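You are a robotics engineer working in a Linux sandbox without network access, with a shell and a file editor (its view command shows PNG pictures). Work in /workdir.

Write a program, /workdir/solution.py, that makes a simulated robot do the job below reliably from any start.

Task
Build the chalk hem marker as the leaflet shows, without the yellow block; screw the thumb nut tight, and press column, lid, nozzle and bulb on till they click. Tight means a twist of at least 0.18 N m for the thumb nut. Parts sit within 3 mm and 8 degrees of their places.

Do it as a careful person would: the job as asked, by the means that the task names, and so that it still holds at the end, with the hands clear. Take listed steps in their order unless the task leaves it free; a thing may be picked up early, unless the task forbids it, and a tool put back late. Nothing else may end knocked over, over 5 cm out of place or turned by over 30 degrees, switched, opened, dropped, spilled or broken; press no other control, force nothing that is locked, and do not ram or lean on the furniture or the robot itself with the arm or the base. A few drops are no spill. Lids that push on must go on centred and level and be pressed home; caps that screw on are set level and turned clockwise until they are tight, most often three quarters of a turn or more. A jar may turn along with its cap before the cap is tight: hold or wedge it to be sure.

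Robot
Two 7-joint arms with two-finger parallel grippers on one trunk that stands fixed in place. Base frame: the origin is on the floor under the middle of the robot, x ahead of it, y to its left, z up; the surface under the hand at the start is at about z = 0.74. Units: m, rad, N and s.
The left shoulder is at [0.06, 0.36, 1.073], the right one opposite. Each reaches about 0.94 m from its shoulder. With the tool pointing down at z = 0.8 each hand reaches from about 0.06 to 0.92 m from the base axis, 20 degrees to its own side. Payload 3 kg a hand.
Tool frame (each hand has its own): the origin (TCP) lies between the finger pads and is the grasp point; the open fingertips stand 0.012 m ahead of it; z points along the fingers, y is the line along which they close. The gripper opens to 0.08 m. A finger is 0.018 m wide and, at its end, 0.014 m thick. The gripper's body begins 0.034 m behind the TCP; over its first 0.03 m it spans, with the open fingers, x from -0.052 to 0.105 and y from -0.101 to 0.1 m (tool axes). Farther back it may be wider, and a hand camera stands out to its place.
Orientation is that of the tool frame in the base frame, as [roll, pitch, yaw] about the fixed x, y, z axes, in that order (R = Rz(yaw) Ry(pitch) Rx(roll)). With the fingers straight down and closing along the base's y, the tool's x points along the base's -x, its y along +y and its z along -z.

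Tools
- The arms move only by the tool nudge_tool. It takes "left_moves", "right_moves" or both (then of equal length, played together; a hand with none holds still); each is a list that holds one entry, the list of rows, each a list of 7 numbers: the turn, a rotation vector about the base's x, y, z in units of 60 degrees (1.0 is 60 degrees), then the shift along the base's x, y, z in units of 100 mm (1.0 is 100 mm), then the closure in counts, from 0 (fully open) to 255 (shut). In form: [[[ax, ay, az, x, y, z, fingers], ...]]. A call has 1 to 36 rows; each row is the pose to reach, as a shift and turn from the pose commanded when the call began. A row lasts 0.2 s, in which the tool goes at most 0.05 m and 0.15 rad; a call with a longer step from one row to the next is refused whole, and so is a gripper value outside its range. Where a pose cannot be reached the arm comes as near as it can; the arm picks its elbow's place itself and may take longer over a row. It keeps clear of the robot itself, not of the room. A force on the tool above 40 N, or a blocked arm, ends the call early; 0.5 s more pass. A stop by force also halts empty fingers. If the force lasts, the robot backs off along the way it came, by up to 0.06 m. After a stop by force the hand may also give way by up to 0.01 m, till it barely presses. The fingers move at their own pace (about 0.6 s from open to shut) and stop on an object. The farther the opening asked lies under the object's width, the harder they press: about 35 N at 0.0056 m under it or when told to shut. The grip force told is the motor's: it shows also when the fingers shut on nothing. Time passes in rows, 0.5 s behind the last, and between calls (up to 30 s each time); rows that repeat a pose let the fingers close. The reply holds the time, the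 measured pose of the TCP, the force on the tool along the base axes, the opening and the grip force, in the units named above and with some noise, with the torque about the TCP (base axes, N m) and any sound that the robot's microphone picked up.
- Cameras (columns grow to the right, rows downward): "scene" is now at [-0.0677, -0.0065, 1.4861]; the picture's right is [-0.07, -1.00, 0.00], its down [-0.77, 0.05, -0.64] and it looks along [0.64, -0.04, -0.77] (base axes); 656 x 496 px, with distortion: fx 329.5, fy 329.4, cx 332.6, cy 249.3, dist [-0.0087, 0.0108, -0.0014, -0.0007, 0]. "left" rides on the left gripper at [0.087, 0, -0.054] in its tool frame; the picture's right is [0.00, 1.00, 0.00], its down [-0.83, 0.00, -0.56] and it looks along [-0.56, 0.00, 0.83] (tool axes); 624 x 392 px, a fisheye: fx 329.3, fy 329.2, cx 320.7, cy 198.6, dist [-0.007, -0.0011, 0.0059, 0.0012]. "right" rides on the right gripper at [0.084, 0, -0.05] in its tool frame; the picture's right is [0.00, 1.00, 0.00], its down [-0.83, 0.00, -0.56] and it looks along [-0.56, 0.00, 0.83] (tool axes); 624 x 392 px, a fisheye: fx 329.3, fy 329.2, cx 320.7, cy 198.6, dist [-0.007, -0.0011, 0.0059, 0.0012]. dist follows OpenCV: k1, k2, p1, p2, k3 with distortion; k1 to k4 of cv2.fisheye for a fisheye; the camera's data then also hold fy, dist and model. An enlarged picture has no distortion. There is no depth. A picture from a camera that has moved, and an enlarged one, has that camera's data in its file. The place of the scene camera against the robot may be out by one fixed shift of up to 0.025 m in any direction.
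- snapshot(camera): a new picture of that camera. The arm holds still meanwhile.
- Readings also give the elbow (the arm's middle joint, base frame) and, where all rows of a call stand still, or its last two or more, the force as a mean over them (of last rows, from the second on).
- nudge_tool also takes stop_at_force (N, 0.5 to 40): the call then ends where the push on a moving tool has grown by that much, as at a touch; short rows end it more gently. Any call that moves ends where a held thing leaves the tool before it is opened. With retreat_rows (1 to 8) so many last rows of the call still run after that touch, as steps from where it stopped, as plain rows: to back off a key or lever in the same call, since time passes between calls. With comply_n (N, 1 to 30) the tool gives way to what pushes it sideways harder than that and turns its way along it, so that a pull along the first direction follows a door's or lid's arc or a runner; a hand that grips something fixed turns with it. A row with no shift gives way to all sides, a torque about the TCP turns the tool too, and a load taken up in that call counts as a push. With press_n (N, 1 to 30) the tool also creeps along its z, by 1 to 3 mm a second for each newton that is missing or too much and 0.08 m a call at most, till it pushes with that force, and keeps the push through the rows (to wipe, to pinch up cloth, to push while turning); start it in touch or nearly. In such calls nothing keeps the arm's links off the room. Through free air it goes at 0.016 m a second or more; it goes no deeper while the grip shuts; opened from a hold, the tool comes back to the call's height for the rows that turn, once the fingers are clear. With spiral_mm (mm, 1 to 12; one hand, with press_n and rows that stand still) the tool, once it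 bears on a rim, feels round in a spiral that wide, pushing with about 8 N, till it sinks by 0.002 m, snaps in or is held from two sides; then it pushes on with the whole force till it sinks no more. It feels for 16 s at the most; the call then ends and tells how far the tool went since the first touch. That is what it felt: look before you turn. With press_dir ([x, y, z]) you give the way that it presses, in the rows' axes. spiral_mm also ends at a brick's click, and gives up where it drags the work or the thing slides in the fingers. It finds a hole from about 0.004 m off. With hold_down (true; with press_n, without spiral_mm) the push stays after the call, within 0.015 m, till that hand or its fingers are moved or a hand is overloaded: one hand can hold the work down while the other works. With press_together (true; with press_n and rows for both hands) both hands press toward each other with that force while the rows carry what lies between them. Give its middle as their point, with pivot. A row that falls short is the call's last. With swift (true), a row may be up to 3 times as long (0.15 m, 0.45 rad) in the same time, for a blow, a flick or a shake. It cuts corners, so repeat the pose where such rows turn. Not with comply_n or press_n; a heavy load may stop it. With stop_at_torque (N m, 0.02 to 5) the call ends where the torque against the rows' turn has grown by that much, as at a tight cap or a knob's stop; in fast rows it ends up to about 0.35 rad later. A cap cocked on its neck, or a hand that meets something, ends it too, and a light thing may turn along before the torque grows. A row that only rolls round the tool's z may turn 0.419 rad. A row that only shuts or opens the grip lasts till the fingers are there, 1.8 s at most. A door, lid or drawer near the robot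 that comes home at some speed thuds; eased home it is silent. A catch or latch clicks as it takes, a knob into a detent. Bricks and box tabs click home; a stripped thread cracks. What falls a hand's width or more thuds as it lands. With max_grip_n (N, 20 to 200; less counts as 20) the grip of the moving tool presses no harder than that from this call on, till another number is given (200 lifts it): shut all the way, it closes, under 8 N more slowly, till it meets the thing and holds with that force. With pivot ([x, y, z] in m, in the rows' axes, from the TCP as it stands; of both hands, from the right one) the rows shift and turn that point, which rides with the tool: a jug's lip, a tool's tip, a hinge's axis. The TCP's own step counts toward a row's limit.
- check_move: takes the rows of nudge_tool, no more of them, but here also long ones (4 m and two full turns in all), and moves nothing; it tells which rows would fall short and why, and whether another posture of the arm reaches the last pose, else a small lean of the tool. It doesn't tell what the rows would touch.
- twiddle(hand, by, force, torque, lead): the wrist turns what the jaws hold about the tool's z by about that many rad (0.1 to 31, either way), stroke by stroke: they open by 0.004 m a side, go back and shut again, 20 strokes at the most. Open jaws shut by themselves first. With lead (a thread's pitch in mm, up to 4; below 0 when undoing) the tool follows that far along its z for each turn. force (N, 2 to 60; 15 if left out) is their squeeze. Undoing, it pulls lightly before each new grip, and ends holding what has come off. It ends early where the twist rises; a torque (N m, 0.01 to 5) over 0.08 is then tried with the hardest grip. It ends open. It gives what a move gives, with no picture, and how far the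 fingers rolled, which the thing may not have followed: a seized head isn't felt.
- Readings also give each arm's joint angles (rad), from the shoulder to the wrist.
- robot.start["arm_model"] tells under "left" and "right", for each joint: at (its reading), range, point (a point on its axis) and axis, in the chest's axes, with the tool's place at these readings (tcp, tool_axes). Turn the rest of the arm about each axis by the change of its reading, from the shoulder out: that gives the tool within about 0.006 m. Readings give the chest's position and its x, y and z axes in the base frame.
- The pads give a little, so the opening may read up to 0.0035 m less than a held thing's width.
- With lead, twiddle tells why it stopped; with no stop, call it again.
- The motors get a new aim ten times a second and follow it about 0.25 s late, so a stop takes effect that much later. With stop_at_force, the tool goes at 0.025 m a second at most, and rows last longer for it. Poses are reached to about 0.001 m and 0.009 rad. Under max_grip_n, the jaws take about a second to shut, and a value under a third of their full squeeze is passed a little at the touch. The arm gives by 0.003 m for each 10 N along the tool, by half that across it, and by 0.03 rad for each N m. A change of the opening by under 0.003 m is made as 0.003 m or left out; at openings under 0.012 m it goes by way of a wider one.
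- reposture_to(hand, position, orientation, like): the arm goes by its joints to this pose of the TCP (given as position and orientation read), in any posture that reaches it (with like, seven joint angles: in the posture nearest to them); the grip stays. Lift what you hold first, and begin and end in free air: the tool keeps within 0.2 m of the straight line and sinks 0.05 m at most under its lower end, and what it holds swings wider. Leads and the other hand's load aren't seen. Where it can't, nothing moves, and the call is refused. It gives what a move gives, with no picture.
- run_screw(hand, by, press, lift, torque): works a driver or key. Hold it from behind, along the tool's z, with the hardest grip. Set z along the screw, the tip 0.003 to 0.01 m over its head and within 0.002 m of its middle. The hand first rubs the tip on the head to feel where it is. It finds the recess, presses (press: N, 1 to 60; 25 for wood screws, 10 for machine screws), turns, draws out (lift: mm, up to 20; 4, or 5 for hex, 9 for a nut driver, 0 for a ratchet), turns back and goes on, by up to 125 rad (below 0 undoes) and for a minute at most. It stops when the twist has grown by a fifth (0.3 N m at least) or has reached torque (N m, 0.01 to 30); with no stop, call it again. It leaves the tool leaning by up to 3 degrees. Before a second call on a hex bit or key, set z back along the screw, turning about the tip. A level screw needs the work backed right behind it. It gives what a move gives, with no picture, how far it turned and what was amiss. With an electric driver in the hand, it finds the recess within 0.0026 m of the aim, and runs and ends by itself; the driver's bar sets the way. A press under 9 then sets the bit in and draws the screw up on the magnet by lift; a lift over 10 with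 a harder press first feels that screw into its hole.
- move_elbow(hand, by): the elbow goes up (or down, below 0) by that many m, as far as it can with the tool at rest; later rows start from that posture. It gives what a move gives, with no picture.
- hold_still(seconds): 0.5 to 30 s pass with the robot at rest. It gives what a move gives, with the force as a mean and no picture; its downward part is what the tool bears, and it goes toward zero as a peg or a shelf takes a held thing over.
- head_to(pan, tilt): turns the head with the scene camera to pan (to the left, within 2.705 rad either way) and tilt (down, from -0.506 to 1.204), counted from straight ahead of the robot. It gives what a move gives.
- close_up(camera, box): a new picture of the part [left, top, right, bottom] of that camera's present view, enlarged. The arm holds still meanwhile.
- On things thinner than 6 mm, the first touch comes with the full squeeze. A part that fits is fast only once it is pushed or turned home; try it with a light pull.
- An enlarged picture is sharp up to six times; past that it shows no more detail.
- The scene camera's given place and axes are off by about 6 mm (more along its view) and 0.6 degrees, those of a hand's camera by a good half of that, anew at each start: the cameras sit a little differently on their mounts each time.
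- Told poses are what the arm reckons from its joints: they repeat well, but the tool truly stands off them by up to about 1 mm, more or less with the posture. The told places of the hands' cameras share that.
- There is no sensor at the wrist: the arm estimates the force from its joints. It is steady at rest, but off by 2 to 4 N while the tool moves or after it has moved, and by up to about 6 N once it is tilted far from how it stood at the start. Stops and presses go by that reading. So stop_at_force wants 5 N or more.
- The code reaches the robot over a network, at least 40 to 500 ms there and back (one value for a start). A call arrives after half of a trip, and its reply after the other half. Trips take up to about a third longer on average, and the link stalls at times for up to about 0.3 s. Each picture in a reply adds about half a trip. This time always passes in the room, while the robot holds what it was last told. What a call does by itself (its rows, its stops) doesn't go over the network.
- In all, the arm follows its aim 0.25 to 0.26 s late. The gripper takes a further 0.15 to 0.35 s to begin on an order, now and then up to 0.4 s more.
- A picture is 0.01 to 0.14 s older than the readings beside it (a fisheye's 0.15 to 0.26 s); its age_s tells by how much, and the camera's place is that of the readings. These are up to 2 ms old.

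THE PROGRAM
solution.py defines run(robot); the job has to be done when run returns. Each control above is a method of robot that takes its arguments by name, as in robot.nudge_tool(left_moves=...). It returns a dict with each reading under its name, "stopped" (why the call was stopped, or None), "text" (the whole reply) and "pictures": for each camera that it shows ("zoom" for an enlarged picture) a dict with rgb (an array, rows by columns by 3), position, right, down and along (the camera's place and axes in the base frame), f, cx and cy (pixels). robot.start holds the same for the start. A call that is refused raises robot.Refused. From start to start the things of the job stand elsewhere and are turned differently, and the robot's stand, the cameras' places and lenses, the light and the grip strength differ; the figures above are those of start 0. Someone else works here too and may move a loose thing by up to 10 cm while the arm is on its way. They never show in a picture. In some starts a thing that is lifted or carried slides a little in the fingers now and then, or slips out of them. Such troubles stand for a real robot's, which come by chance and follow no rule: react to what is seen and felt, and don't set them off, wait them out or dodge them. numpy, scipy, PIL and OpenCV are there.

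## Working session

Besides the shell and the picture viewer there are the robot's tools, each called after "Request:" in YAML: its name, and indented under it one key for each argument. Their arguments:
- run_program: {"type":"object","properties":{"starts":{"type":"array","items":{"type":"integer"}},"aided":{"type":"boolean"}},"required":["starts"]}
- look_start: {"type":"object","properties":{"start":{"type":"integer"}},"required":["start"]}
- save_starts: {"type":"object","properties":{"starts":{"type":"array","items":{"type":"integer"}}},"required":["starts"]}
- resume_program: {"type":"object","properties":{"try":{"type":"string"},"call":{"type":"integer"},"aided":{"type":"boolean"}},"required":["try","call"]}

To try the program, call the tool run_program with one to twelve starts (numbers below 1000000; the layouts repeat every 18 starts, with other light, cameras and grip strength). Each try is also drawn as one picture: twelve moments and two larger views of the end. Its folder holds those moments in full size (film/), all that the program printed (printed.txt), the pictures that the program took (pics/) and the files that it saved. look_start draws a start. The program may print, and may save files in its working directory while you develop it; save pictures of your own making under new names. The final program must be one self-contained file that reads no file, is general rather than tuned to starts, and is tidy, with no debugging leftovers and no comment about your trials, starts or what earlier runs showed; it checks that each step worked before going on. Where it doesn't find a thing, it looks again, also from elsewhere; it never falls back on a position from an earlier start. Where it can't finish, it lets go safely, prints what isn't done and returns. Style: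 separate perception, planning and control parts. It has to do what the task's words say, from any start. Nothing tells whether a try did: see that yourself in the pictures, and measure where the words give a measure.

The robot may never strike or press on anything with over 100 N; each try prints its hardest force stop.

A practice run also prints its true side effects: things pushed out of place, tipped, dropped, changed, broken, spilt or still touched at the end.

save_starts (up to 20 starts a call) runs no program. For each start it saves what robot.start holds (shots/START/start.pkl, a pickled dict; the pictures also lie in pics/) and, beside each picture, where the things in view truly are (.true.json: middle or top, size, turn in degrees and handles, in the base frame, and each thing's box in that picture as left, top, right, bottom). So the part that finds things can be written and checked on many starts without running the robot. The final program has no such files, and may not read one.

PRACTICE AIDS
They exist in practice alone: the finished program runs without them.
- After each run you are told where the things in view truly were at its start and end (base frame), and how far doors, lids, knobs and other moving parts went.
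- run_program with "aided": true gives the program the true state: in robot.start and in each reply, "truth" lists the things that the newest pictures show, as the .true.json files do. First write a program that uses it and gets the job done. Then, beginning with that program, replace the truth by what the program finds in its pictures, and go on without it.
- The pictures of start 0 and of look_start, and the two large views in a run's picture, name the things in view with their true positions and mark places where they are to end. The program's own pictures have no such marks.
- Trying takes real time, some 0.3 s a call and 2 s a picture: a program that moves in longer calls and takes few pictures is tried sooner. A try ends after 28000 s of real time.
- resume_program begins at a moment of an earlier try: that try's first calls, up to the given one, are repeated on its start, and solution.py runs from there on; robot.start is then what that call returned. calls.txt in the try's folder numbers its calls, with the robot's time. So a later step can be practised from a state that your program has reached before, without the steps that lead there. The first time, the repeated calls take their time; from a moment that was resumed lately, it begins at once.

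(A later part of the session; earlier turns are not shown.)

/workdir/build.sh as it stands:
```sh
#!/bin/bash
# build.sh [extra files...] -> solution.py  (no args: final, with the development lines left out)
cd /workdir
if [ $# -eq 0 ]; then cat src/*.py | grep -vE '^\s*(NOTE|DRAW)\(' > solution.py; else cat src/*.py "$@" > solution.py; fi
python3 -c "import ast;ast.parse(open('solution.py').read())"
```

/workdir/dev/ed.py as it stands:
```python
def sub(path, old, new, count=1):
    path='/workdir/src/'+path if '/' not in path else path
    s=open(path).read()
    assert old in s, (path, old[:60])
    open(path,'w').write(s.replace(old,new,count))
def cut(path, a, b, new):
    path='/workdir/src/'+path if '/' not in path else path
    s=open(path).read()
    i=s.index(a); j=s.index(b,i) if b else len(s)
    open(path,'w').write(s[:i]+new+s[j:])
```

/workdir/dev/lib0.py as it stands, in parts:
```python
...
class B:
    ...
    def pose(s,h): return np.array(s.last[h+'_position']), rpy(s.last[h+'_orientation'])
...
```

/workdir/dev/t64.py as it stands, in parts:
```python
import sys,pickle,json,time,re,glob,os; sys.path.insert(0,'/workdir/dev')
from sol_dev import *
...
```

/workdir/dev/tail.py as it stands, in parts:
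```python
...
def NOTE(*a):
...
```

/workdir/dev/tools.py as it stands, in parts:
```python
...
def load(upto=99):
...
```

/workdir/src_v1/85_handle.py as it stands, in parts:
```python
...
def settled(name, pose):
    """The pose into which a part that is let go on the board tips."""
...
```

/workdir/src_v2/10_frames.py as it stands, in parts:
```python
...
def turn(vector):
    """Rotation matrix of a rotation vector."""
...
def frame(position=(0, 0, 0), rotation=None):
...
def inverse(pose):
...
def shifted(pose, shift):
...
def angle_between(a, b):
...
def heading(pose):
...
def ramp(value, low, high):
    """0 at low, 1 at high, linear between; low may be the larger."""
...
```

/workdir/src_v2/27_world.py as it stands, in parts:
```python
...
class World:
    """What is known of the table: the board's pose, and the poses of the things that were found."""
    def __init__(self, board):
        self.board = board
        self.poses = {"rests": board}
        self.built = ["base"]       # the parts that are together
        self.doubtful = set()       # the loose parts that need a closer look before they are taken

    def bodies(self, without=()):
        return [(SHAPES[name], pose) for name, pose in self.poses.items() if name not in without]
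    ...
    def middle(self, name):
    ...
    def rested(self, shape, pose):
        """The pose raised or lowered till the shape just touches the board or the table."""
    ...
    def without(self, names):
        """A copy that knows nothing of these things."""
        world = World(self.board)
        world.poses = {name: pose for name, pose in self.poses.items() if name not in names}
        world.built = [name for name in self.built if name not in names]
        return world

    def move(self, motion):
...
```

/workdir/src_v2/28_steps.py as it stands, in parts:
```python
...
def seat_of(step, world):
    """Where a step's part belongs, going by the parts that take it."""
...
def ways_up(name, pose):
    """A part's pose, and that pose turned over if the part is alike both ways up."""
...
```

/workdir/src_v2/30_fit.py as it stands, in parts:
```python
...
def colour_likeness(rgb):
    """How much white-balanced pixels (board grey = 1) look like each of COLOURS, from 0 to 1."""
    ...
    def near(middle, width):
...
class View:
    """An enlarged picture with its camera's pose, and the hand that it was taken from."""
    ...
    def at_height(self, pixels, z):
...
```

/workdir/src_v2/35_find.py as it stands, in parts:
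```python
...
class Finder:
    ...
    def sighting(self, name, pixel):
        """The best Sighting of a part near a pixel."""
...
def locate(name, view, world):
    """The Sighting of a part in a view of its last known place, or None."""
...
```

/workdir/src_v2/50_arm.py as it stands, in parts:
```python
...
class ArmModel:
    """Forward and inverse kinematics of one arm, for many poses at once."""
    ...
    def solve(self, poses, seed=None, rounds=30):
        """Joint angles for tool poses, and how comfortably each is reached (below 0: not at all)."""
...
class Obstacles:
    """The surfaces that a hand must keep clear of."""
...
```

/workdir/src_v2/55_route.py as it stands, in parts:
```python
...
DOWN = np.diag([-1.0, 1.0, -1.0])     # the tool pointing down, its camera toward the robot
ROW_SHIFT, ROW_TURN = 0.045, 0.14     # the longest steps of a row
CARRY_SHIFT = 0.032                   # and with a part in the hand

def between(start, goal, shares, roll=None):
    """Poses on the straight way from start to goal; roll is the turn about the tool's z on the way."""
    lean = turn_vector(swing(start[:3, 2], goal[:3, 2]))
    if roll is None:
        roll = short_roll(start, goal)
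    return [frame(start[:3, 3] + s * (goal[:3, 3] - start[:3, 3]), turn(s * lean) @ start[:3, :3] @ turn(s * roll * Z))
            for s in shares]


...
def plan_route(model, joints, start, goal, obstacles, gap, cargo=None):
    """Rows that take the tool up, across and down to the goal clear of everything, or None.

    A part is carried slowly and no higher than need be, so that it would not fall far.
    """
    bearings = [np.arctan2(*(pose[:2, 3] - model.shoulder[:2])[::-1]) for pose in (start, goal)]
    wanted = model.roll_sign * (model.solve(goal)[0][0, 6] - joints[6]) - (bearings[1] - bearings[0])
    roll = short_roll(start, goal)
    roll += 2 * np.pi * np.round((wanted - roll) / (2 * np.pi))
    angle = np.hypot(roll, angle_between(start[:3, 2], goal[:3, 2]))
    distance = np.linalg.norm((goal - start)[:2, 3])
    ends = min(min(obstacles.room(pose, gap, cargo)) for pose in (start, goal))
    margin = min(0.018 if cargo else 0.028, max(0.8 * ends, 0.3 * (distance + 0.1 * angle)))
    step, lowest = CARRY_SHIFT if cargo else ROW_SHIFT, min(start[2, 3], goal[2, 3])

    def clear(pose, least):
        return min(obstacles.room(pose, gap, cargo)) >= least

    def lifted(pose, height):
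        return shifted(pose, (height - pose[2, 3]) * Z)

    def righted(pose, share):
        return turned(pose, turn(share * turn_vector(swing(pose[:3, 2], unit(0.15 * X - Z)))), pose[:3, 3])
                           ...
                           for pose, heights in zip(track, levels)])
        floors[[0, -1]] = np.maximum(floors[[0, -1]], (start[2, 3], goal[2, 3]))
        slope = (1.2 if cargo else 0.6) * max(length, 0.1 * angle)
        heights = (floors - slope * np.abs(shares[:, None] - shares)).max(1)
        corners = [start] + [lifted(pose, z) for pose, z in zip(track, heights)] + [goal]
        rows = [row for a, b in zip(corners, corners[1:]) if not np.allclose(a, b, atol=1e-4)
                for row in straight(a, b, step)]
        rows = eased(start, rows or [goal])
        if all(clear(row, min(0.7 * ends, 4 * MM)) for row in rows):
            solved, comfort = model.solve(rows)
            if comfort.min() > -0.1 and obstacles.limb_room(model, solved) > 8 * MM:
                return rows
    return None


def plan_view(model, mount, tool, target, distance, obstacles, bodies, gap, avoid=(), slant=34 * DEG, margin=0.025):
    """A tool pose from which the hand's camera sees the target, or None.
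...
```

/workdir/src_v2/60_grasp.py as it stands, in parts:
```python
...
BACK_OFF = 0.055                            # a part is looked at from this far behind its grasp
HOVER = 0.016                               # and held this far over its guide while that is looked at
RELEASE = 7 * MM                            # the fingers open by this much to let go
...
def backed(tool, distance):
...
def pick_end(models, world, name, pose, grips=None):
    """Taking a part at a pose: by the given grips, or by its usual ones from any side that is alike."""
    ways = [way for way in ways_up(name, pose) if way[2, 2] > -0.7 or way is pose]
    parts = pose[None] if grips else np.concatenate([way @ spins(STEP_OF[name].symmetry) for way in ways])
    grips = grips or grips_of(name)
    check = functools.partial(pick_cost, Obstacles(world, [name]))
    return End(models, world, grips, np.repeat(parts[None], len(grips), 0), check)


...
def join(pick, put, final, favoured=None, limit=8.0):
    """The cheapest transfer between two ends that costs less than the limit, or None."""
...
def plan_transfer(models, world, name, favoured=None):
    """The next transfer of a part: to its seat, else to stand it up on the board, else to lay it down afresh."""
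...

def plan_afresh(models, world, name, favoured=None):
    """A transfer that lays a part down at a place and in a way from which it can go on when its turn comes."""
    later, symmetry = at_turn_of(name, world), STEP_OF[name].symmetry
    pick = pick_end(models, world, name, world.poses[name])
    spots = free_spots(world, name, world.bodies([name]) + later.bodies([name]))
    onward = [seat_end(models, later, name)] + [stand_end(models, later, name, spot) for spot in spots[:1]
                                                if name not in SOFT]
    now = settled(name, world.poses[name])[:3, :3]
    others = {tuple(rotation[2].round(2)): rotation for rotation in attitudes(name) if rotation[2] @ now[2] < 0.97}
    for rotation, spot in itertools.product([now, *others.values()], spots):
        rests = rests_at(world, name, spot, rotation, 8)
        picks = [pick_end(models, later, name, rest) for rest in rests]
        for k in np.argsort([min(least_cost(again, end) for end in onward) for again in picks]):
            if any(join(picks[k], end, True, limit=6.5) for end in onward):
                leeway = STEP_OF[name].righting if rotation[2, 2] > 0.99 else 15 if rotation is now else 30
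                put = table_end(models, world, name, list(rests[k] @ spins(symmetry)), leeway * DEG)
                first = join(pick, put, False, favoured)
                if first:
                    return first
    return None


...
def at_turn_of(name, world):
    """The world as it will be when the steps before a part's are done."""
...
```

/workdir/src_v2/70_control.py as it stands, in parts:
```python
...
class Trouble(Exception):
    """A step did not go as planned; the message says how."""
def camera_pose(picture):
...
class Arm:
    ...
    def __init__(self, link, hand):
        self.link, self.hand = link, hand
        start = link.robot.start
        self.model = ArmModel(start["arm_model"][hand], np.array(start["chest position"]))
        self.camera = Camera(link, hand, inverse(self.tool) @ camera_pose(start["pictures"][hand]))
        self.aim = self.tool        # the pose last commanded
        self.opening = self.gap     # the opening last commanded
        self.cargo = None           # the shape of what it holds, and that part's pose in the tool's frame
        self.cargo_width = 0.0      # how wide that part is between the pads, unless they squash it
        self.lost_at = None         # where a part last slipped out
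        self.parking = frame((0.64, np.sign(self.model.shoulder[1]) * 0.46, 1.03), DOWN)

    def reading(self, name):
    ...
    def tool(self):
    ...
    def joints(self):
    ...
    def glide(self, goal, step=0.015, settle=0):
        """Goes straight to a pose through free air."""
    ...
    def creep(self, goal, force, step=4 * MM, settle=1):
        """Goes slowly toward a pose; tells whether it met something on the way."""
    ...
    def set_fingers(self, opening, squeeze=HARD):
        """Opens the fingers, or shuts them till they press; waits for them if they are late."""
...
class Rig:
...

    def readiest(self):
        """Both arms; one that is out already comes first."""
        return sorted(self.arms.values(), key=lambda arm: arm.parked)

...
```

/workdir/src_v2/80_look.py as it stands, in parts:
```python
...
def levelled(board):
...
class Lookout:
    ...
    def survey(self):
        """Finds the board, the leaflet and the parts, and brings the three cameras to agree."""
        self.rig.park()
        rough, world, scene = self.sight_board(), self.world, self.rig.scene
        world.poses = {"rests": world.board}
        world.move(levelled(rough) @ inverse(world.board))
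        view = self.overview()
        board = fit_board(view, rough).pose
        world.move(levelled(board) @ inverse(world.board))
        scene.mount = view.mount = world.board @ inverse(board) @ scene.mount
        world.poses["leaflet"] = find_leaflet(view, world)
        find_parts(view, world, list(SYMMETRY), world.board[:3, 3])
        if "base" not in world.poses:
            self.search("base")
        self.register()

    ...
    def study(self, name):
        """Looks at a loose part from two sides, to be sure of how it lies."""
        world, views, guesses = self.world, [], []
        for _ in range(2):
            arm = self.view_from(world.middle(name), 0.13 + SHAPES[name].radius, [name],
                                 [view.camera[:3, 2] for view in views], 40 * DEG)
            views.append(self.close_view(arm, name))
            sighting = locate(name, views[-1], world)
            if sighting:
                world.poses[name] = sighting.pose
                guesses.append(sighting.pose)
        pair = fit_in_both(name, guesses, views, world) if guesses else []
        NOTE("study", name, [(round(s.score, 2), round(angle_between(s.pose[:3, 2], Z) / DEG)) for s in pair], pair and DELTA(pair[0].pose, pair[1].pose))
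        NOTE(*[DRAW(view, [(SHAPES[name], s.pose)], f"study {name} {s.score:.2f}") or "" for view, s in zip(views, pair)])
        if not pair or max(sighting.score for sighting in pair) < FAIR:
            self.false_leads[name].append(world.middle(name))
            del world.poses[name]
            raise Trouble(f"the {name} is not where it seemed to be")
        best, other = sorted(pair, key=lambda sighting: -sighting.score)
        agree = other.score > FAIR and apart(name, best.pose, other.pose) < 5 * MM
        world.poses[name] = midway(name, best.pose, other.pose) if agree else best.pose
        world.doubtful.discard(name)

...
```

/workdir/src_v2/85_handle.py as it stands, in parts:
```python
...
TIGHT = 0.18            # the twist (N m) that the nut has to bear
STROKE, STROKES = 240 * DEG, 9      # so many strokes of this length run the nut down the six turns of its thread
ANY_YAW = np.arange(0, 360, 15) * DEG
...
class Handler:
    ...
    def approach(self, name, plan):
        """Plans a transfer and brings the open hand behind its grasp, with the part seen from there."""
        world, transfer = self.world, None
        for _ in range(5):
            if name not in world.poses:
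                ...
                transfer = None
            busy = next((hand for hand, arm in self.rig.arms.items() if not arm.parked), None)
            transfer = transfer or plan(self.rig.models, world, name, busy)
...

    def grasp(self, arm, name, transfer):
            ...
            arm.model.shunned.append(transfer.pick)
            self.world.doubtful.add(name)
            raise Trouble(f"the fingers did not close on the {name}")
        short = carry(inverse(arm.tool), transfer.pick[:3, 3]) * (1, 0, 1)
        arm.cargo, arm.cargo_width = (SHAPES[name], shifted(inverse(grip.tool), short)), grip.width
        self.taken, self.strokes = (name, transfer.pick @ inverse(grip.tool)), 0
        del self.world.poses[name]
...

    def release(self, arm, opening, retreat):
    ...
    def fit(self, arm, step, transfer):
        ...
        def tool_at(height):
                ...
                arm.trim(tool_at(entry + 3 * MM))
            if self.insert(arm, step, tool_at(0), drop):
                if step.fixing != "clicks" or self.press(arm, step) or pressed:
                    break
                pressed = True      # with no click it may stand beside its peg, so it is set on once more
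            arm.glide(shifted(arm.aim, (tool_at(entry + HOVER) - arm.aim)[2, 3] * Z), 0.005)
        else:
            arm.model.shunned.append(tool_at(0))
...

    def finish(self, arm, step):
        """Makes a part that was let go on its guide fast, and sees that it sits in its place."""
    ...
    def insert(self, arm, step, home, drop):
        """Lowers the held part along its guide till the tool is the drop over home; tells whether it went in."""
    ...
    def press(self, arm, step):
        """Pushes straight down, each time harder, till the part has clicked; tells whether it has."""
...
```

```bash
cd /workdir; cat > /tmp/e.py <<'EOF'
import sys; sys.path.insert(0,'/workdir/dev')
from ed import *
# --- routes may always leave and reach a tight place
sub('55_route.py','''    bearings = [np.arctan2(*(pose[:2, 3] - model.shoulder[:2])[::-1]) for pose in (start, goal)]
    wanted = model.roll_sign * (model.solve(goal)[0][0, 6] - joints[6]) - (bearings[1] - bearings[0])
''','''    postures = model.solve([start, goal])[0]
    bearings = [np.arctan2(*(pose[:2, 3] - model.shoulder[:2])[::-1]) for pose in (start, goal)]
    wanted = model.roll_sign * (postures[1, 6] - joints[6]) - (bearings[1] - bearings[0])
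''')
sub('55_route.py','''    step, lowest = CARRY_SHIFT if cargo else ROW_SHIFT, min(start[2, 3], goal[2, 3])
''','''    hand_room = min(ends - 0.3 * abs(ends), 4 * MM)
    limb_room = min(obstacles.limb_room(model, postures[0]) - 4 * MM, 8 * MM)
    step, lowest = CARRY_SHIFT if cargo else ROW_SHIFT, min(start[2, 3], goal[2, 3])
''')
sub('55_route.py','''        if all(clear(row, min(0.7 * ends, 4 * MM)) for row in rows):
''','''        if all(clear(row, hand_room) for row in rows):
''')
sub('55_route.py','''obstacles.limb_room(model, solved) > 8 * MM:''','''obstacles.limb_room(model, solved) > limb_room:''')
sub('55_route.py','''    A part is carried slowly and no higher than need be, so that it would not fall far.
''','''    A part is carried slowly and no higher than need be, so that it would not fall far. From a tight place the way
    may be about as tight.
''')
# --- parking
sub('70_control.py','''        self.parking = frame((0.64, np.sign(self.model.shoulder[1]) * 0.46, 1.03), DOWN)
''','''        self.parking = parking_place(self.model, 0.0)
''')
sub('70_control.py','''    def readiest(self):''','''    def place_board(self, board):
        """Takes the board's pose; all else that is known moves with it, and so do the parking places."""
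        self.world.move(board @ inverse(self.world.board))
        for arm in self.arms.values():
            arm.parking = parking_place(arm.model, board[1, 3])

    def readiest(self):''')
sub('55_route.py','''def between(start, goal''','''def parking_place(model, table_y):
    """Where a hand waits: out of the scene camera's way, and clear of what may stand beside the table."""
    return frame((0.64, np.clip(np.sign(model.shoulder[1]) * 0.46, table_y - 0.53, table_y + 0.53), 1.03), DOWN)


def between(start, goal''')
sub('80_look.py','''        world.move(levelled(rough) @ inverse(world.board))
''','''        self.rig.place_board(levelled(rough))
''')
sub('80_look.py','''        world.move(levelled(board) @ inverse(world.board))
''','''        self.rig.place_board(levelled(board))
''')
# --- the nut's way up
sub('27_world.py','''        self.doubtful = set()       # the loose parts that need a closer look before they are taken
''','''        self.doubtful = set()       # the loose parts that need a closer look before they are taken
        self.tops = {}              # where the true top points, of parts that only look alike both ways up
''')
sub('27_world.py','''        world.built = [name for name in self.built if name not in names]
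''','''        world.built, world.tops = [name for name in self.built if name not in names], self.tops
''')
sub('60_grasp.py','''    ways = [way for way in ways_up(name, pose) if way[2, 2] > -0.7 or way is pose]
''','''    ways = [way for way in ways_up(name, pose) if way is pose or (way[2, 2] > -0.7 and name not in world.tops)]
''')
sub('85_handle.py','''            busy = next((hand for''','''            if name in world.tops:
                world.poses[name] = max(ways_up(name, world.poses[name]), key=lambda way: way[:3, 2] @ world.tops[name])
            busy = next((hand for''')
sub('85_handle.py','''            self.world.doubtful.add(name)
        self.release(arm, min(arm.gap + 2 * RELEASE, OPEN), backed(arm.aim, BACK_OFF))
''','''            self.world.doubtful.add(name)
        if name in self.world.tops:
            self.world.tops[name] = pose[:3, 2]
        self.release(arm, min(arm.gap + 2 * RELEASE, OPEN), backed(arm.aim, BACK_OFF))
''')
sub('85_handle.py','''            if self.insert(arm, step, tool_at(0), drop):
                if step.fixing != "clicks" or self.press(arm, step) or pressed:
                    break
                pressed = True      # with no click it may stand beside its peg, so it is set on once more
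            arm.glide(shifted(arm.aim, (tool_at(entry + HOVER) - arm.aim)[2, 3] * Z), 0.005)
''','''            went_in = self.insert(arm, step, tool_at(0), drop)
            no_thread = step.fixing == "screws" and (arm.tool - tool_at(0))[2, 3] < THREAD / 2
            if went_in and not no_thread:
                if step.fixing != "clicks" or self.press(arm, step) or pressed:
                    break
                pressed = True      # with no click it may stand beside its peg, so it is set on once more
            arm.glide(shifted(arm.aim, (tool_at(entry + HOVER) - arm.aim)[2, 3] * Z), 0.005)
            if no_thread:
                self.mark_upside_down(arm)
                raise Trouble(f"the {step.name} does not catch the thread this way up")
''')
sub('85_handle.py','''    def finish(self, arm, step):''','''    def mark_upside_down(self, arm):
        """Takes note that the held part's true top is the end that points down."""
        (name, lay), (shape, hold) = self.taken, arm.cargo
        self.taken, arm.cargo = (name, ways_up(name, lay)[1]), (shape, ways_up(name, hold)[1])
        self.world.tops[name] = -Z

    def finish(self, arm, step):''')
sub('85_handle.py','''STROKE, STROKES''','''THREAD = 6 * MM         # how far over its place the nut comes to rest on the thread
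STROKE, STROKES''')
EOF
python3 /tmp/e.py && ./build.sh && awk 'length>120' solution.py; python3 dev/undefined.py
cat > dev/t73.py <<'EOF'
import pickle,json,sys,time,numpy as np
sys.path.insert(0,'/workdir')
np.set_printoptions(precision=3,suppress=True,linewidth=150)
from solution import *
st=pickle.load(open('shots/116/start.pkl','rb'))
models={h:ArmModel(st['arm_model'][h],np.array(st['chest position'])) for h in HANDS}
b,p=pickle.load(open('/tmp/w116.pkl','rb')); w=World(b); w.poses=p; o=Obstacles(w)
m=models['right']; old=frame((0.64,-0.46,1.03),DOWN); new=parking_place(m,b[1,3]); print(new[:3,3])
mount=CAMERA_PLACE
for park in (old,new):
    g=plan_view(m,mount,park,w.middle('base'),0.27,o,w.bodies(['base']),OPEN)
    r=plan_route(m,m.solve(park)[0][0],park,g,o,OPEN); r2=plan_route(m,m.solve(g)[0][0],g,park,o,OPEN)
    print(r and len(r), r2 and len(r2))
print(len(plan_route(m,m.solve(old)[0][0],old,new,o,OPEN)))
w2=at_turn_of('nut',w); w2.built+=[s.name for s in STEPS[:5]]
w2.poses['nut']=ways_up('nut',settled('nut',w2.poses['nut']))[int(w2.poses['nut'][2,2]>0)]; w2.tops={'nut':-Z}
for k in range(4):
    t0=time.time(); t=plan_transfer(models,w2,'nut')
    print(t.hand,t.final,round(t.cost,1),'slants',angle_between(t.pick[:3,2],-Z)/DEG,angle_between((t.goal@t.grip.tool)[:3,2],-Z)/DEG,'goal z',t.goal[:3,2],t.goal[:3,3],'tcp',t.grip.tool[:3,3]*1e3,'%.1fs'%(time.time()-t0))
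    if t.final: break
    w2.poses['nut']=w2.rested(SHAPES['nut'],settled('nut',t.goal))
EOF
export OMP_NUM_THREADS=1 OPENBLAS_NUM_THREADS=1; python3 dev/t73.py
```

```text
unused ['run', 'side']
unused methods ['run']
unknown attrs []
[ 0.64  -0.403  1.03 ]
27 None
16 16
4
left False 4.4 slants 45.00000000000001 21.090812354760466 goal z [ 0.175  0.858 -0.483] [0.489 0.261 0.767] tcp [-4.243  0.    -7.243] 33.6s
left True 1.6 slants 34.00000000143248 55.42791068200762 goal z [-0.009 -0.003  1.   ] [0.596 0.123 0.875] tcp [-4.974  0.    12.355] 0.7s
```

```bash
cd /workdir; cat > /tmp/e.py <<'EOF'
import sys; sys.path.insert(0,'/workdir/dev')
from ed import *
sub('60_grasp.py','''                leeway = STEP_OF[name].righting if rotation[2, 2] > 0.99 else 15 if rotation is now else 30
''','''                leeway = STEP_OF[name].righting if rotation[2, 2] > 0.99 else 15 if rotation is now else sway(name)
''')
sub('60_grasp.py','''def plan_afresh(''','''def sway(name):
    """With how much lean (degrees) a part that is laid on its side may be let go, and not fall on its end."""
    width, _, height = np.ptp(SHAPES[name].corners, axis=0)
    return min(0.6 * np.arctan2(height, width) / DEG, 30)


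def plan_afresh(''')
EOF
python3 /tmp/e.py && ./build.sh && awk 'length>120' solution.py
cat >> dev/t73.py <<'EOF'
print({n:round(sway(n)) for n in STEP_OF})
for name in ('lid','sieve','jar'):
  w2=at_turn_of(name,w); w2.built+=[s.name for s in itertools.takewhile(lambda s:s.name!=name,STEPS)]
  w2.poses[name]=w2.rested(SHAPES[name],frame((0.55,-0.12,0.76),turn(np.pi*X)))
  for k in range(4):
    t0=time.time(); t=plan_transfer(models,w2,name)
    if not t: print(name,None); break
    print(name,t.hand,t.final,round(t.cost,1),'slants %.0f %.0f'%(angle_between(t.pick[:3,2],-Z)/DEG,angle_between((t.goal@t.grip.tool)[:3,2],-Z)/DEG),'goal z',t.goal[:3,2],t.goal[:3,3],'tcp',t.grip.tool[:3,3]*1e3,'%.1fs'%(time.time()-t0))
    if t.final: break
    w2.poses[name]=w2.rested(SHAPES[name],settled(name,t.goal))
EOF
export OMP_NUM_THREADS=1 OPENBLAS_NUM_THREADS=1; python3 dev/t73.py
```

```text
[ 0.64  -0.403  1.03 ]
27 None
16 16
4
left False 4.2 slants 45.00000000000001 32.94163697395491 goal z [-0.051 -0.977 -0.209] [0.49  0.271 0.766] tcp [-2.121  0.    -5.121] 37.4s
left True 1.9 slants 34.000000001432454 55.42791068200762 goal z [-0.009 -0.003  1.   ] [0.596 0.123 0.875] tcp [-4.974  0.    12.355] 0.8s
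{'column': 30, 'blue block': 28, 'red block': 17, 'carriage': 8, 'sleeve': 26, 'nut': 12, 'jar': 30, 'sieve': 20, 'lid': 14, 'nozzle': 30, 'pipe': 30, 'bulb': 30}
lid left False 4.5 slants 45 31 goal z [ 0.666 -0.705 -0.244] [ 0.493 -0.089  0.769] tcp [-2.121  0.    -4.121] 40.6s
lid right True 1.8 slants 34 56 goal z [-0.009 -0.003  1.   ] [0.603 0.08  0.862] tcp [-2.487  0.    13.678] 0.9s
sieve left False 4.9 slants 45 25 goal z [ 0.478 -0.809 -0.343] [ 0.495 -0.109  0.763] tcp [-4.243  0.    -5.243] 84.3s
sieve right True 3.7 slants 11 80 goal z [-0.009 -0.003  1.   ] [0.603 0.08  0.867] tcp [-8.863  0.    14.563] 11.5s
jar right False 2.6 slants 45 18 goal z [ 0.061  0.868 -0.493] [ 0.496 -0.113  0.781] tcp [-2.121  0.    19.879] 46.1s
jar right True 1.9 slants 34 56 goal z [-0.009 -0.003  1.   ] [0.603 0.08  0.828] tcp [-7.461  0.    31.033] 1.2s
```

```bash
cd /workdir; cat > dev/mk118.py <<'EOF'
import pickle,base64,zlib
s=pickle.load(open('/workdir/shots/118/start.pkl','rb')); s=dict(s); s.pop('truth',None)
s['pictures']={c:dict(p,rgb=p['rgb'].shape) for c,p in s['pictures'].items()}
open('/workdir/dev/_r118.py','w').write('_CP=%r\n'%base64.b64encode(zlib.compress(pickle.dumps(s))).decode()+'''
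def _run(rec):
    import base64,zlib
    st=_pickle.loads(zlib.decompress(base64.b64decode(_CP))); now=rec.start
    for p in st['pictures'].values(): p['rgb']=np.zeros(p['rgb'],np.uint8)
    rec.start=st; rec.base=182
    job=Job(rec); rig=job.rig; rig.link.readings=now; w=job.world
    for a in rig.arms.values(): a.aim=a.tool
    a=rig.arms['left']; a.opening=0
    a.glide(shifted(a.aim,0.04*Z),0.005); a.glide(frame((0.58,0.22,0.92),a.aim[:3,:3]),0.03); a.glide(frame((0.58,0.22,0.78),a.aim[:3,:3]),0.02)
    a.creep(shifted(a.aim,-0.03*Z),6,2*MM); a.set_fingers(0.05); a.glide(shifted(a.aim,0.2*Z),0.04); a.opening=OPEN
    orig=find_parts
    def fp(view,world,names,focus):
        orig(view,world,['base'],focus)
        for step in STEPS[:5]: world.poses[step.name]=seat_of(step,world); world.built.append(step.name)
        return orig(view,world,[n for n in names if n not in world.built],focus)
    globals()['find_parts']=fp; job.lookout.survey(); globals()['find_parts']=orig
    for step in STEPS[:5]: w.poses[step.name]=seat_of(step,w)
    NOTE('base',w.poses['base'][:3,3],heading(w.poses['base'])/DEG,w.board[2,3],w.middle('sleeve'))
    job.do(STEP_OF['nut'])
    print(job.handler.fast)
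''')
EOF
python3 dev/mk118.py; ./build.sh dev/tail.py dev/_r118.py
```

```text
(no output)
```

Request:
resume_program:
  try: "029_start118"
  call: 182
  aided: true

```text
start 118: the program ran to its end; ended at 971 s after 229 calls; force stops 0; side effects: none; picture: runs/034_start118/film.png
truly, at the start (base frame, m): hem marker base middle [0.682, 0.047, 0.763], turned -90.0 degrees; blue gauge block middle [0.633, 0.404, 0.763], turned 19.0 degrees; red gauge block middle [0.721, 0.41, 0.756], turned 12.0 degrees; marker carriage middle [0.519, 0.052, 0.764], turned -136.0 degrees; top sleeve middle [0.643, -0.072, 0.76], turned -19.0 degrees; chalk jar middle [0.49, 0.159, 0.77], turned -165.0 degrees; chalk sieve middle [0.673, -0.261, 0.755], turned -10.0 degrees; feed pipe middle [0.504, -0.214, 0.759], turned -66.0 degrees; scale column middle [0.732, 0.197, 0.811], turned -90.0 degrees; thumb nut middle [0.538, 0.333, 0.754], turned 75.0 degrees; jar lid middle [0.799, -0.195, 0.756], turned 36.0 degrees; fan nozzle middle [0.723, -0.295, 0.76], turned 168.0 degrees; puffer bulb middle [0.861, 0.067, 0.757], turned 116.0 degrees; yellow gauge block middle [0.732, 0.287, 0.759], turned -80.0 degrees; hem marker work board middle [0.642, 0.047, 0.75], turned -90.0 degrees; hem marker leaflet middle [0.975, -0.019, 0.873], turned -92.0 degrees
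truly, at the end (base frame, m): hem marker base middle [0.679, 0.044, 0.763], turned -93.0 degrees; blue gauge block middle [0.688, -0.004, 0.795], turned -93.0 degrees; red gauge block middle [0.689, -0.004, 0.816], turned -92.0 degrees; marker carriage middle [0.681, 0.042, 0.838], turned -93.0 degrees; top sleeve middle [0.688, -0.005, 0.864], turned -93.0 degrees; chalk jar middle [0.49, 0.16, 0.77], turned -165.0 degrees; chalk sieve middle [0.673, -0.261, 0.755], turned -10.0 degrees; feed pipe middle [0.504, -0.214, 0.759], turned -66.0 degrees; scale column middle [0.689, -0.004, 0.826], turned 177.0 degrees; thumb nut middle [0.689, -0.004, 0.88], turned 126.0 degrees; jar lid middle [0.799, -0.194, 0.756], turned 36.0 degrees; fan nozzle middle [0.723, -0.295, 0.76], turned 168.0 degrees; puffer bulb middle [0.523, -0.092, 0.766], turned 164.0 degrees; hem marker work board middle [0.642, 0.047, 0.75], turned -90.0 degrees; hem marker leaflet middle [0.975, -0.019, 0.873], turned -92.0 degrees; yellow gauge block middle [0.732, 0.287, 0.759], turned -80.0 degrees
Looking again: the nut does not catch the thread this way up.
Looking again: the nut is not where it was.
Looking again: the nut is not where it was.
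Looking again: the nut is not where it was.
Looking again: the part slipped out of the left hand.
{'nut'}
real 1287 s, cpu 256 s
```

```bash
cd /workdir; cut -c1-210 runs/034_start118/notes.txt | grep -v '^\[[0-9]*\] *$'; ls runs/034_start118/*.jpg | xargs -n1 basename | tr '\n' ' '
```

```text
[201] left camera: support 0.69 [ 4.7  1.6 -1.7]
[207] right camera: support 0.71 [ 3.2 -0.5 -5.4]
[208] base [0.68211719 0.04598896 0.74735711] -90.0174474452014 0.747357111561591 [ 0.69410258 -0.0020147   0.86240711]
[208] ===== nut t=460
[208] plan nut left True 0.7 slant 0 0 tcp [ 0.  0. 14.]
[212] inspect nut (0.86, array([-1.4,  1.2,  1.2]), 0.2)
[215] grasp nut False 0.029 23.7 d-0.7 -0.1 0.4 r-0.2 -0.3 0.1
[220] held nut 0.77 d-0.5 -0.1 -0.7 r0.6 -0.2 -1.6 gap 0.0287
[221] guide column 0.59 0 d-3.3 -0.3 0.0 r-0.0 0.0 0.0
[225] down d1.0 0.2 13.3 r-0.1 -0.3 0.1 [1.0, 2.4, 0.6] None
[226] bear d0.8 0.2 13.2 r-0.2 -0.7 0.1 {}
[227] feel d2.5 -1.1 0.4 r0.1 0.4 0.0 {'stopped': 'stopped in row 5 (left hand): it sank and bears again, or is held from two sides; the commanded pose is now the measured one', 'the left tool went since the fi
[228] TROUBLE the nut does not catch the thread this way up
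[231] set down d-0.1 0.3 0.8 r0.0 0.0 -0.1
[241] refresh 0.87 {'bulb': (0.94, 0), 'yellow block': (0.93, 0), 'nut': (0.89, 2), 'lid': (0.88, 2), 'pipe': (0.88, 0), 'jar': (0.83, 0), 'nozzle': (0.83, 0), 'sieve': (0.82, 0)} missing []
[241] plan nut right False 6.3 slant 45 33 tcp [-2.1  0.  -5.1]
[244] inspect nut None
[244] TROUBLE the nut is not where it was
[253] refresh 0.87 {'bulb': (0.94, 0), 'yellow block': (0.93, 0), 'lid': (0.89, 0), 'nut': (0.89, False), 'pipe': (0.88, 0), 'nozzle': (0.83, 0), 'jar': (0.83, 0), 'sieve': (0.82, 0)} missing []
[253] plan nut right False 6.3 slant 45 33 tcp [-4.2  0.  -5.2]
[256] inspect nut None
[256] TROUBLE the nut is not where it was
[265] refresh 0.87 {'bulb': (0.94, 0), 'yellow block': (0.94, 0), 'lid': (0.89, 2), 'nut': (0.89, False), 'pipe': (0.88, 0), 'nozzle': (0.83, 0), 'jar': (0.83, 0), 'sieve': (0.82, 0)} missing []
[265] plan nut right False 6.3 slant 45 33 tcp [-4.2  0.  -5.2]
[268] inspect nut None
[268] TROUBLE the nut is not where it was
[277] refresh 0.85 {'bulb': (0.94, 0), 'yellow block': (0.93, 0), 'nut': (0.89, False), 'lid': (0.88, 2), 'pipe': (0.88, 0), 'nozzle': (0.83, 0), 'jar': (0.83, 0), 'sieve': (0.82, 0)} missing []
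[277] plan nut left False 4.2 slant 45 33 tcp [-2.1  0.  -5.1]
[279] inspect nut (0.8, array([-0.8,  0.3,  1. ]), 177.5)
[282] grasp nut False 0.0287 23.9 d0.4 0.1 0.2 r0.1 0.2 0.3
[284] TROUBLE the part slipped out of the left hand
[293] refresh 0.87 {'bulb': (0.94, 0), 'yellow block': (0.94, 0), 'lid': (0.89, 0), 'pipe': (0.88, 0), 'nut': (0.87, False), 'jar': (0.83, 0), 'nozzle': (0.83, 0), 'sieve': (0.82, 0)} missing []
[293] plan nut left False 4.2 slant 45 33 tcp [-2.1  0.  -5.1]
[295] inspect nut (0.94, array([-0.8,  0.1,  0.9]), 2.6)
[299] grasp nut False 0.0294 23.4 d-0.0 0.2 0.5 r0.0 -0.1 -0.1
[303] set down d-0.2 0.3 0.6 r-0.1 0.1 0.2
[309] study nut [(0.82, 90), (0.57, 90)] d0.2 -0.9 0.2 r0.1 1.3 -0.1
[309] plan nut left True 1.7 slant 34 56 tcp [-5.   0.  14.4]
[311] inspect nut (0.63, array([0.5, 0.2, 0.2]), 90.1)
[314] grasp nut False 0.0294 23.3 d0.3 0.0 -0.1 r-0.1 0.2 -0.2
[319] held nut 0.99 d-0.7 -0.0 -0.8 r0.3 0.1 -0.1 gap 0.0294
[320] guide column 0.63 0 d-0.7 -2.3 0.0 r0.0 0.0 -0.1
[323] down d0.3 -0.1 14.7 r0.1 0.1 -0.3 [1.9, -0.6, 1.5] None
[324] bear d0.5 -0.2 14.7 r-0.1 -0.0 -0.3 {}
[325] feel d3.2 1.6 7.4 r-0.3 -0.0 -0.3 {'stopped': 'stopped in row 5 (left hand): it sank and bears again, or is held from two sides; the commanded pose is now the measured one', 'the left tool went since the 
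[329] guide sleeve 0.78 0 d1.4 2.5 0.0 r-0.0 -0.0 -0.5
[396] tighten 0.0287 22.6 [0.0, 0.14, 0.18, 0.24, 0.2, 0.07, 0.1, 0.21] None
[397] twist 0.23
[406] tighten 0.0294 24.3 [0.02, 0.22, 0.16, 0.12, 0.23, 0.21, 0.18, 0.24] None
[407] twist 0.25
[410] marker 0.68 0 d-1.6 -2.1 0.4 r0.0 0.1 -2.5
[411] seated nut 0.67 0.76 0 d0.1 0.1 1.3 r-1.4 0.0 -0.0
d212_0.jpg d220_1.jpg d221_2.jpg d241_3.jpg d244_4.jpg d253_5.jpg d256_6.jpg d265_7.jpg d268_8.jpg d277_9.jpg d279_10.jpg d293_11.jpg d295_12.jpg d309_13.jpg d309_14.jpg d311_15.jpg d319_16.jpg d320_17.jpg d329_18.jpg d410_19.jpg d411_20.jpg 
```

```bash
cd /workdir; R=runs/034_start118; python3 dev/mont.py /tmp/m.png 3 420 $R/d244_4.jpg $R/d256_6.jpg $R/d279_10.jpg $R/d309_13.jpg $R/d311_15.jpg $R/d320_17.jpg
```

```text
(no output)
```

View /tmp/m.png

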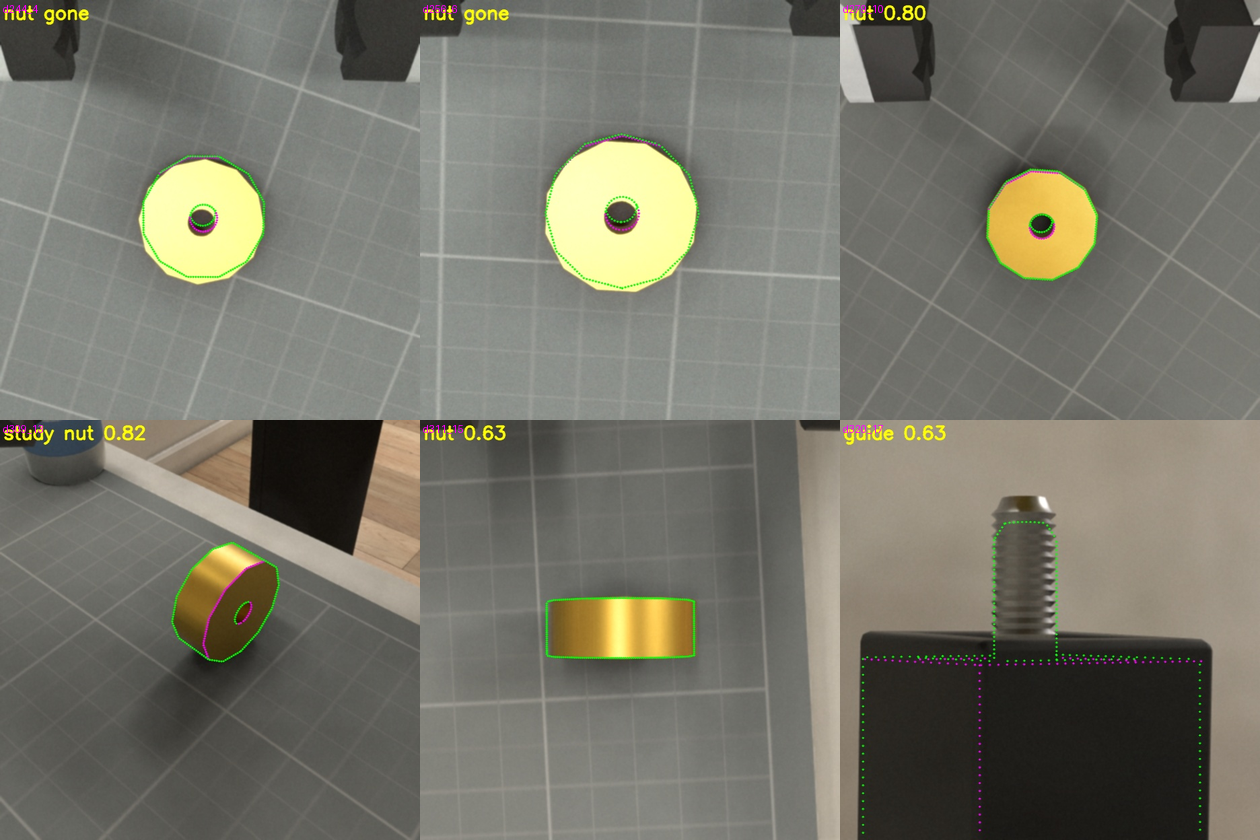

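```bash
cd /workdir; grep -n "def colour_likeness" -B22 -A32 src/30_fit.py; ls runs/034_start118/pics/*.png | xargs -n1 basename | cut -d_ -f1 | tr '\n' ' '; python3 - <<'EOF'
import glob,numpy as np
from PIL import Image
for f in sorted(glob.glob('/workdir/runs/034_start118/pics/*_zoom.png')):
    a=np.array(Image.open(f).convert('RGB')).astype(float); h,w,_=a.shape
    c=a[h//3:2*h//3,w//3:2*w//3].reshape(-1,3)
    if (c[:,0]>235).mean()>0.2: print(f[-12:],np.median(c[c[:,0]>235],0),np.median(a.reshape(-1,3),0),a.shape)
EOF
```

```text
1-# =============================================================================
2-# Perception: pictures and edge fitting
3-# =============================================================================
4-
5:def colour_likeness(rgb):
6-    """How much white-balanced pixels (board grey = 1) look like each of COLOURS, from 0 to 1."""
7-    hsv = cv2.cvtColor(np.ascontiguousarray(rgb, np.float32), cv2.COLOR_RGB2HSV)
8-    hue, sat, value = hsv[..., 0], hsv[..., 1], hsv[..., 2]
9-
10-    def near(middle, width):
11-        return ramp(np.abs((hue - middle + 180) % 360 - 180), width + 8, width)
12-
13-    lit = ramp(value, 0.08, 0.18)
14-    return np.stack([
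15-        np.ones_like(hue),
16-        near(3, 12) * ramp(sat, 0.35, 0.5) * lit,
17-        near(215, 18) * ramp(sat, 0.18, 0.32) * lit,
18-        near(42, 9) * ramp(sat, 0.45, 0.6) * lit,
19-        near(150, 28) * ramp(sat, 0.1, 0.18) * lit,
20-        ramp(value, 0.7, 0.45) * np.maximum(ramp(sat, 0.45, 0.3), 1 - lit),
21-        near(38, 18) * ramp(sat, 0.05, 0.1) * ramp(sat, 0.45, 0.35) * ramp(value, 0.3, 0.5),
22-        ramp(sat, 0.25, 0.15) * ramp(value, 0.45, 0.8),
23-        near(32, 6) * ramp(sat, 0.25, 0.35) * lit,
24-        ramp(sat, 0.14, 0.07) * ramp(value, 1.35, 1.15) * ramp(value, 0.4, 0.55)], -1)
25-
26-
27-class View:
28-    """An enlarged picture with its camera's pose, and the hand that it was taken from."""
29-
30-    def __init__(self, picture, tool, mount, grey):
31-        self.f = picture["f"]
32-        self.centre = np.array([picture["cx"], picture["cy"]])
33-        self.image = cv2.GaussianBlur(picture["rgb"].astype(np.float32), (0, 0), 0.9)
34-        self.size = np.array(self.image.shape[1::-1])
35-        self.tool, self.mount = tool, mount
36-        self.grey = np.asarray(grey, np.float32)
37-        self.hand_bodies = []
225 226 227 228 230 231 232 233 235 236 237 238 242 243 244 245 249 258 259 274 275 276 277 278 279 280 284 287 288 289 290 291 292 293 297 300 301 302 303 304 305 306 310 313 314 315 316 317 318 319 322 330 331 332 333 334 335 336 339 340 351 353 355 364 365 374 458 459 284_zoom.png [251. 241. 139.] [110. 113. 108.] (624, 624, 3)
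297_zoom.png [255. 252. 148.] [114. 117. 112.] (624, 624, 3)
310_zoom.png [244. 236. 137.] [106. 109. 105.] (624, 624, 3)
```

```bash
cd /workdir; cat > /tmp/e.py <<'EOF'
import sys; sys.path.insert(0,'/workdir/dev')
from ed import *
sub('30_fit.py','''    lit = ramp(value, 0.08, 0.18)
''','''    lit = ramp(value, 0.08, 0.18)
    glare = near(55, 6) * ramp(sat, 0.22, 0.32) * ramp(value, 1.5, 1.9)       # brass that mirrors a lamp goes pale
''')
sub('30_fit.py','''        near(42, 9) * ramp(sat, 0.45, 0.6) * lit,
''','''        np.maximum(near(42, 9) * ramp(sat, 0.45, 0.6) * lit, glare),
''')
sub('80_look.py','''            del world.poses[name]
            raise Trouble(f"the {name} is not where it was")
        world.poses[name] = pose = sighting.pose
''','''            del world.poses[name]
            arm.model.shunned.append(backed(arm.tool, -BACK_OFF))
            raise Trouble(f"the {name} is not where it was")
        world.poses[name] = pose = sighting.pose
''')
EOF
python3 /tmp/e.py && ./build.sh && awk 'length>120' solution.py; python3 dev/undefined.py
export OMP_NUM_THREADS=1 OPENBLAS_NUM_THREADS=1; cat > dev/t74.py <<'EOF'
import sys,json,glob,numpy as np
sys.path.insert(0,'/workdir')
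import solution as S, final_v2 as O
from PIL import Image
def pic(f):
    j=json.load(open(f.replace('.png','.json'))); j['rgb']=np.array(Image.open(f).convert('RGB')); return j
for n in (284,297,310):
    p=pic('runs/034_start118/pics/%d_zoom.png'%n)
    for M in (O,S):
        v=M.View(p,M.camera_pose(p),np.eye(4),np.median(p['rgb'].reshape(-1,3),0))
        w=M.World(M.frame((0.642,0.047,0.749))); 
        w.poses['nut']=M.frame(v.at_height(np.array([312.,312.]),0.755)-(0,0,0.006))
        s=M.locate('nut',v,w); print(n,M.__name__,s and (round(s.score,2),s.middle.round(4)))
worst=[]
for d in sorted(glob.glob('runs/029_start*')):
    for f in sorted(glob.glob(d+'/pics/*_zoom.png'))[::3]:
        a=pic(f)['rgb'].astype(np.float32)[::3,::3]; g=np.median(pic(sorted(glob.glob(d+'/pics/*_zoom.png'))[3])['rgb'].reshape(-1,3),0)
        worst.append((float((S.colour_likeness(a/g)[...,3]-O.colour_likeness(a/g)[...,3]).mean()),f))
for x in sorted(worst)[::-1][:6]: print(round(x[0],4),x[1])
print(' '.join(x[1] for x in sorted(worst)[::-1][:6]),file=open('/tmp/w.txt','w'))
EOF
python3 dev/t74.py; python3 dev/mont.py /tmp/m.png 3 300 $(cat /tmp/w.txt)
```

```text
unused ['run', 'side']
unused methods ['run']
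unknown attrs []
284 final_v2 None
284 solution (np.float64(0.65), array([0.5796, 0.2254, 0.7499]))
297 final_v2 None
297 solution (np.float64(0.61), array([0.5802, 0.2256, 0.7492]))
310 final_v2 None
310 solution (np.float64(0.62), array([0.5804, 0.2255, 0.7493]))
0.0398 runs/029_start114/pics/281_zoom.png
0.0053 runs/029_start117/pics/435_zoom.png
0.005 runs/029_start115/pics/453_zoom.png
0.0045 runs/029_start113/pics/428_zoom.png
0.004 runs/029_start117/pics/439_zoom.png
0.0035 runs/029_start112/pics/422_zoom.png
```

View /tmp/m.png

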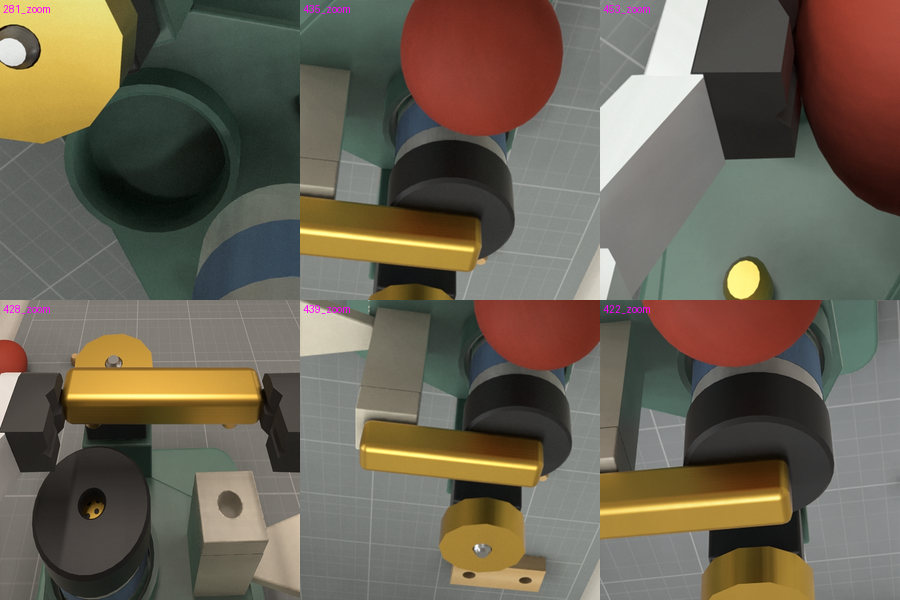

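```bash
cd /workdir; ./build.sh; cp solution.py final_v3.py; rm -rf src_v3; cp -r src src_v3; grep -cE "NOTE|DRAW|pickle|truth" solution.py
```

```text
0
```

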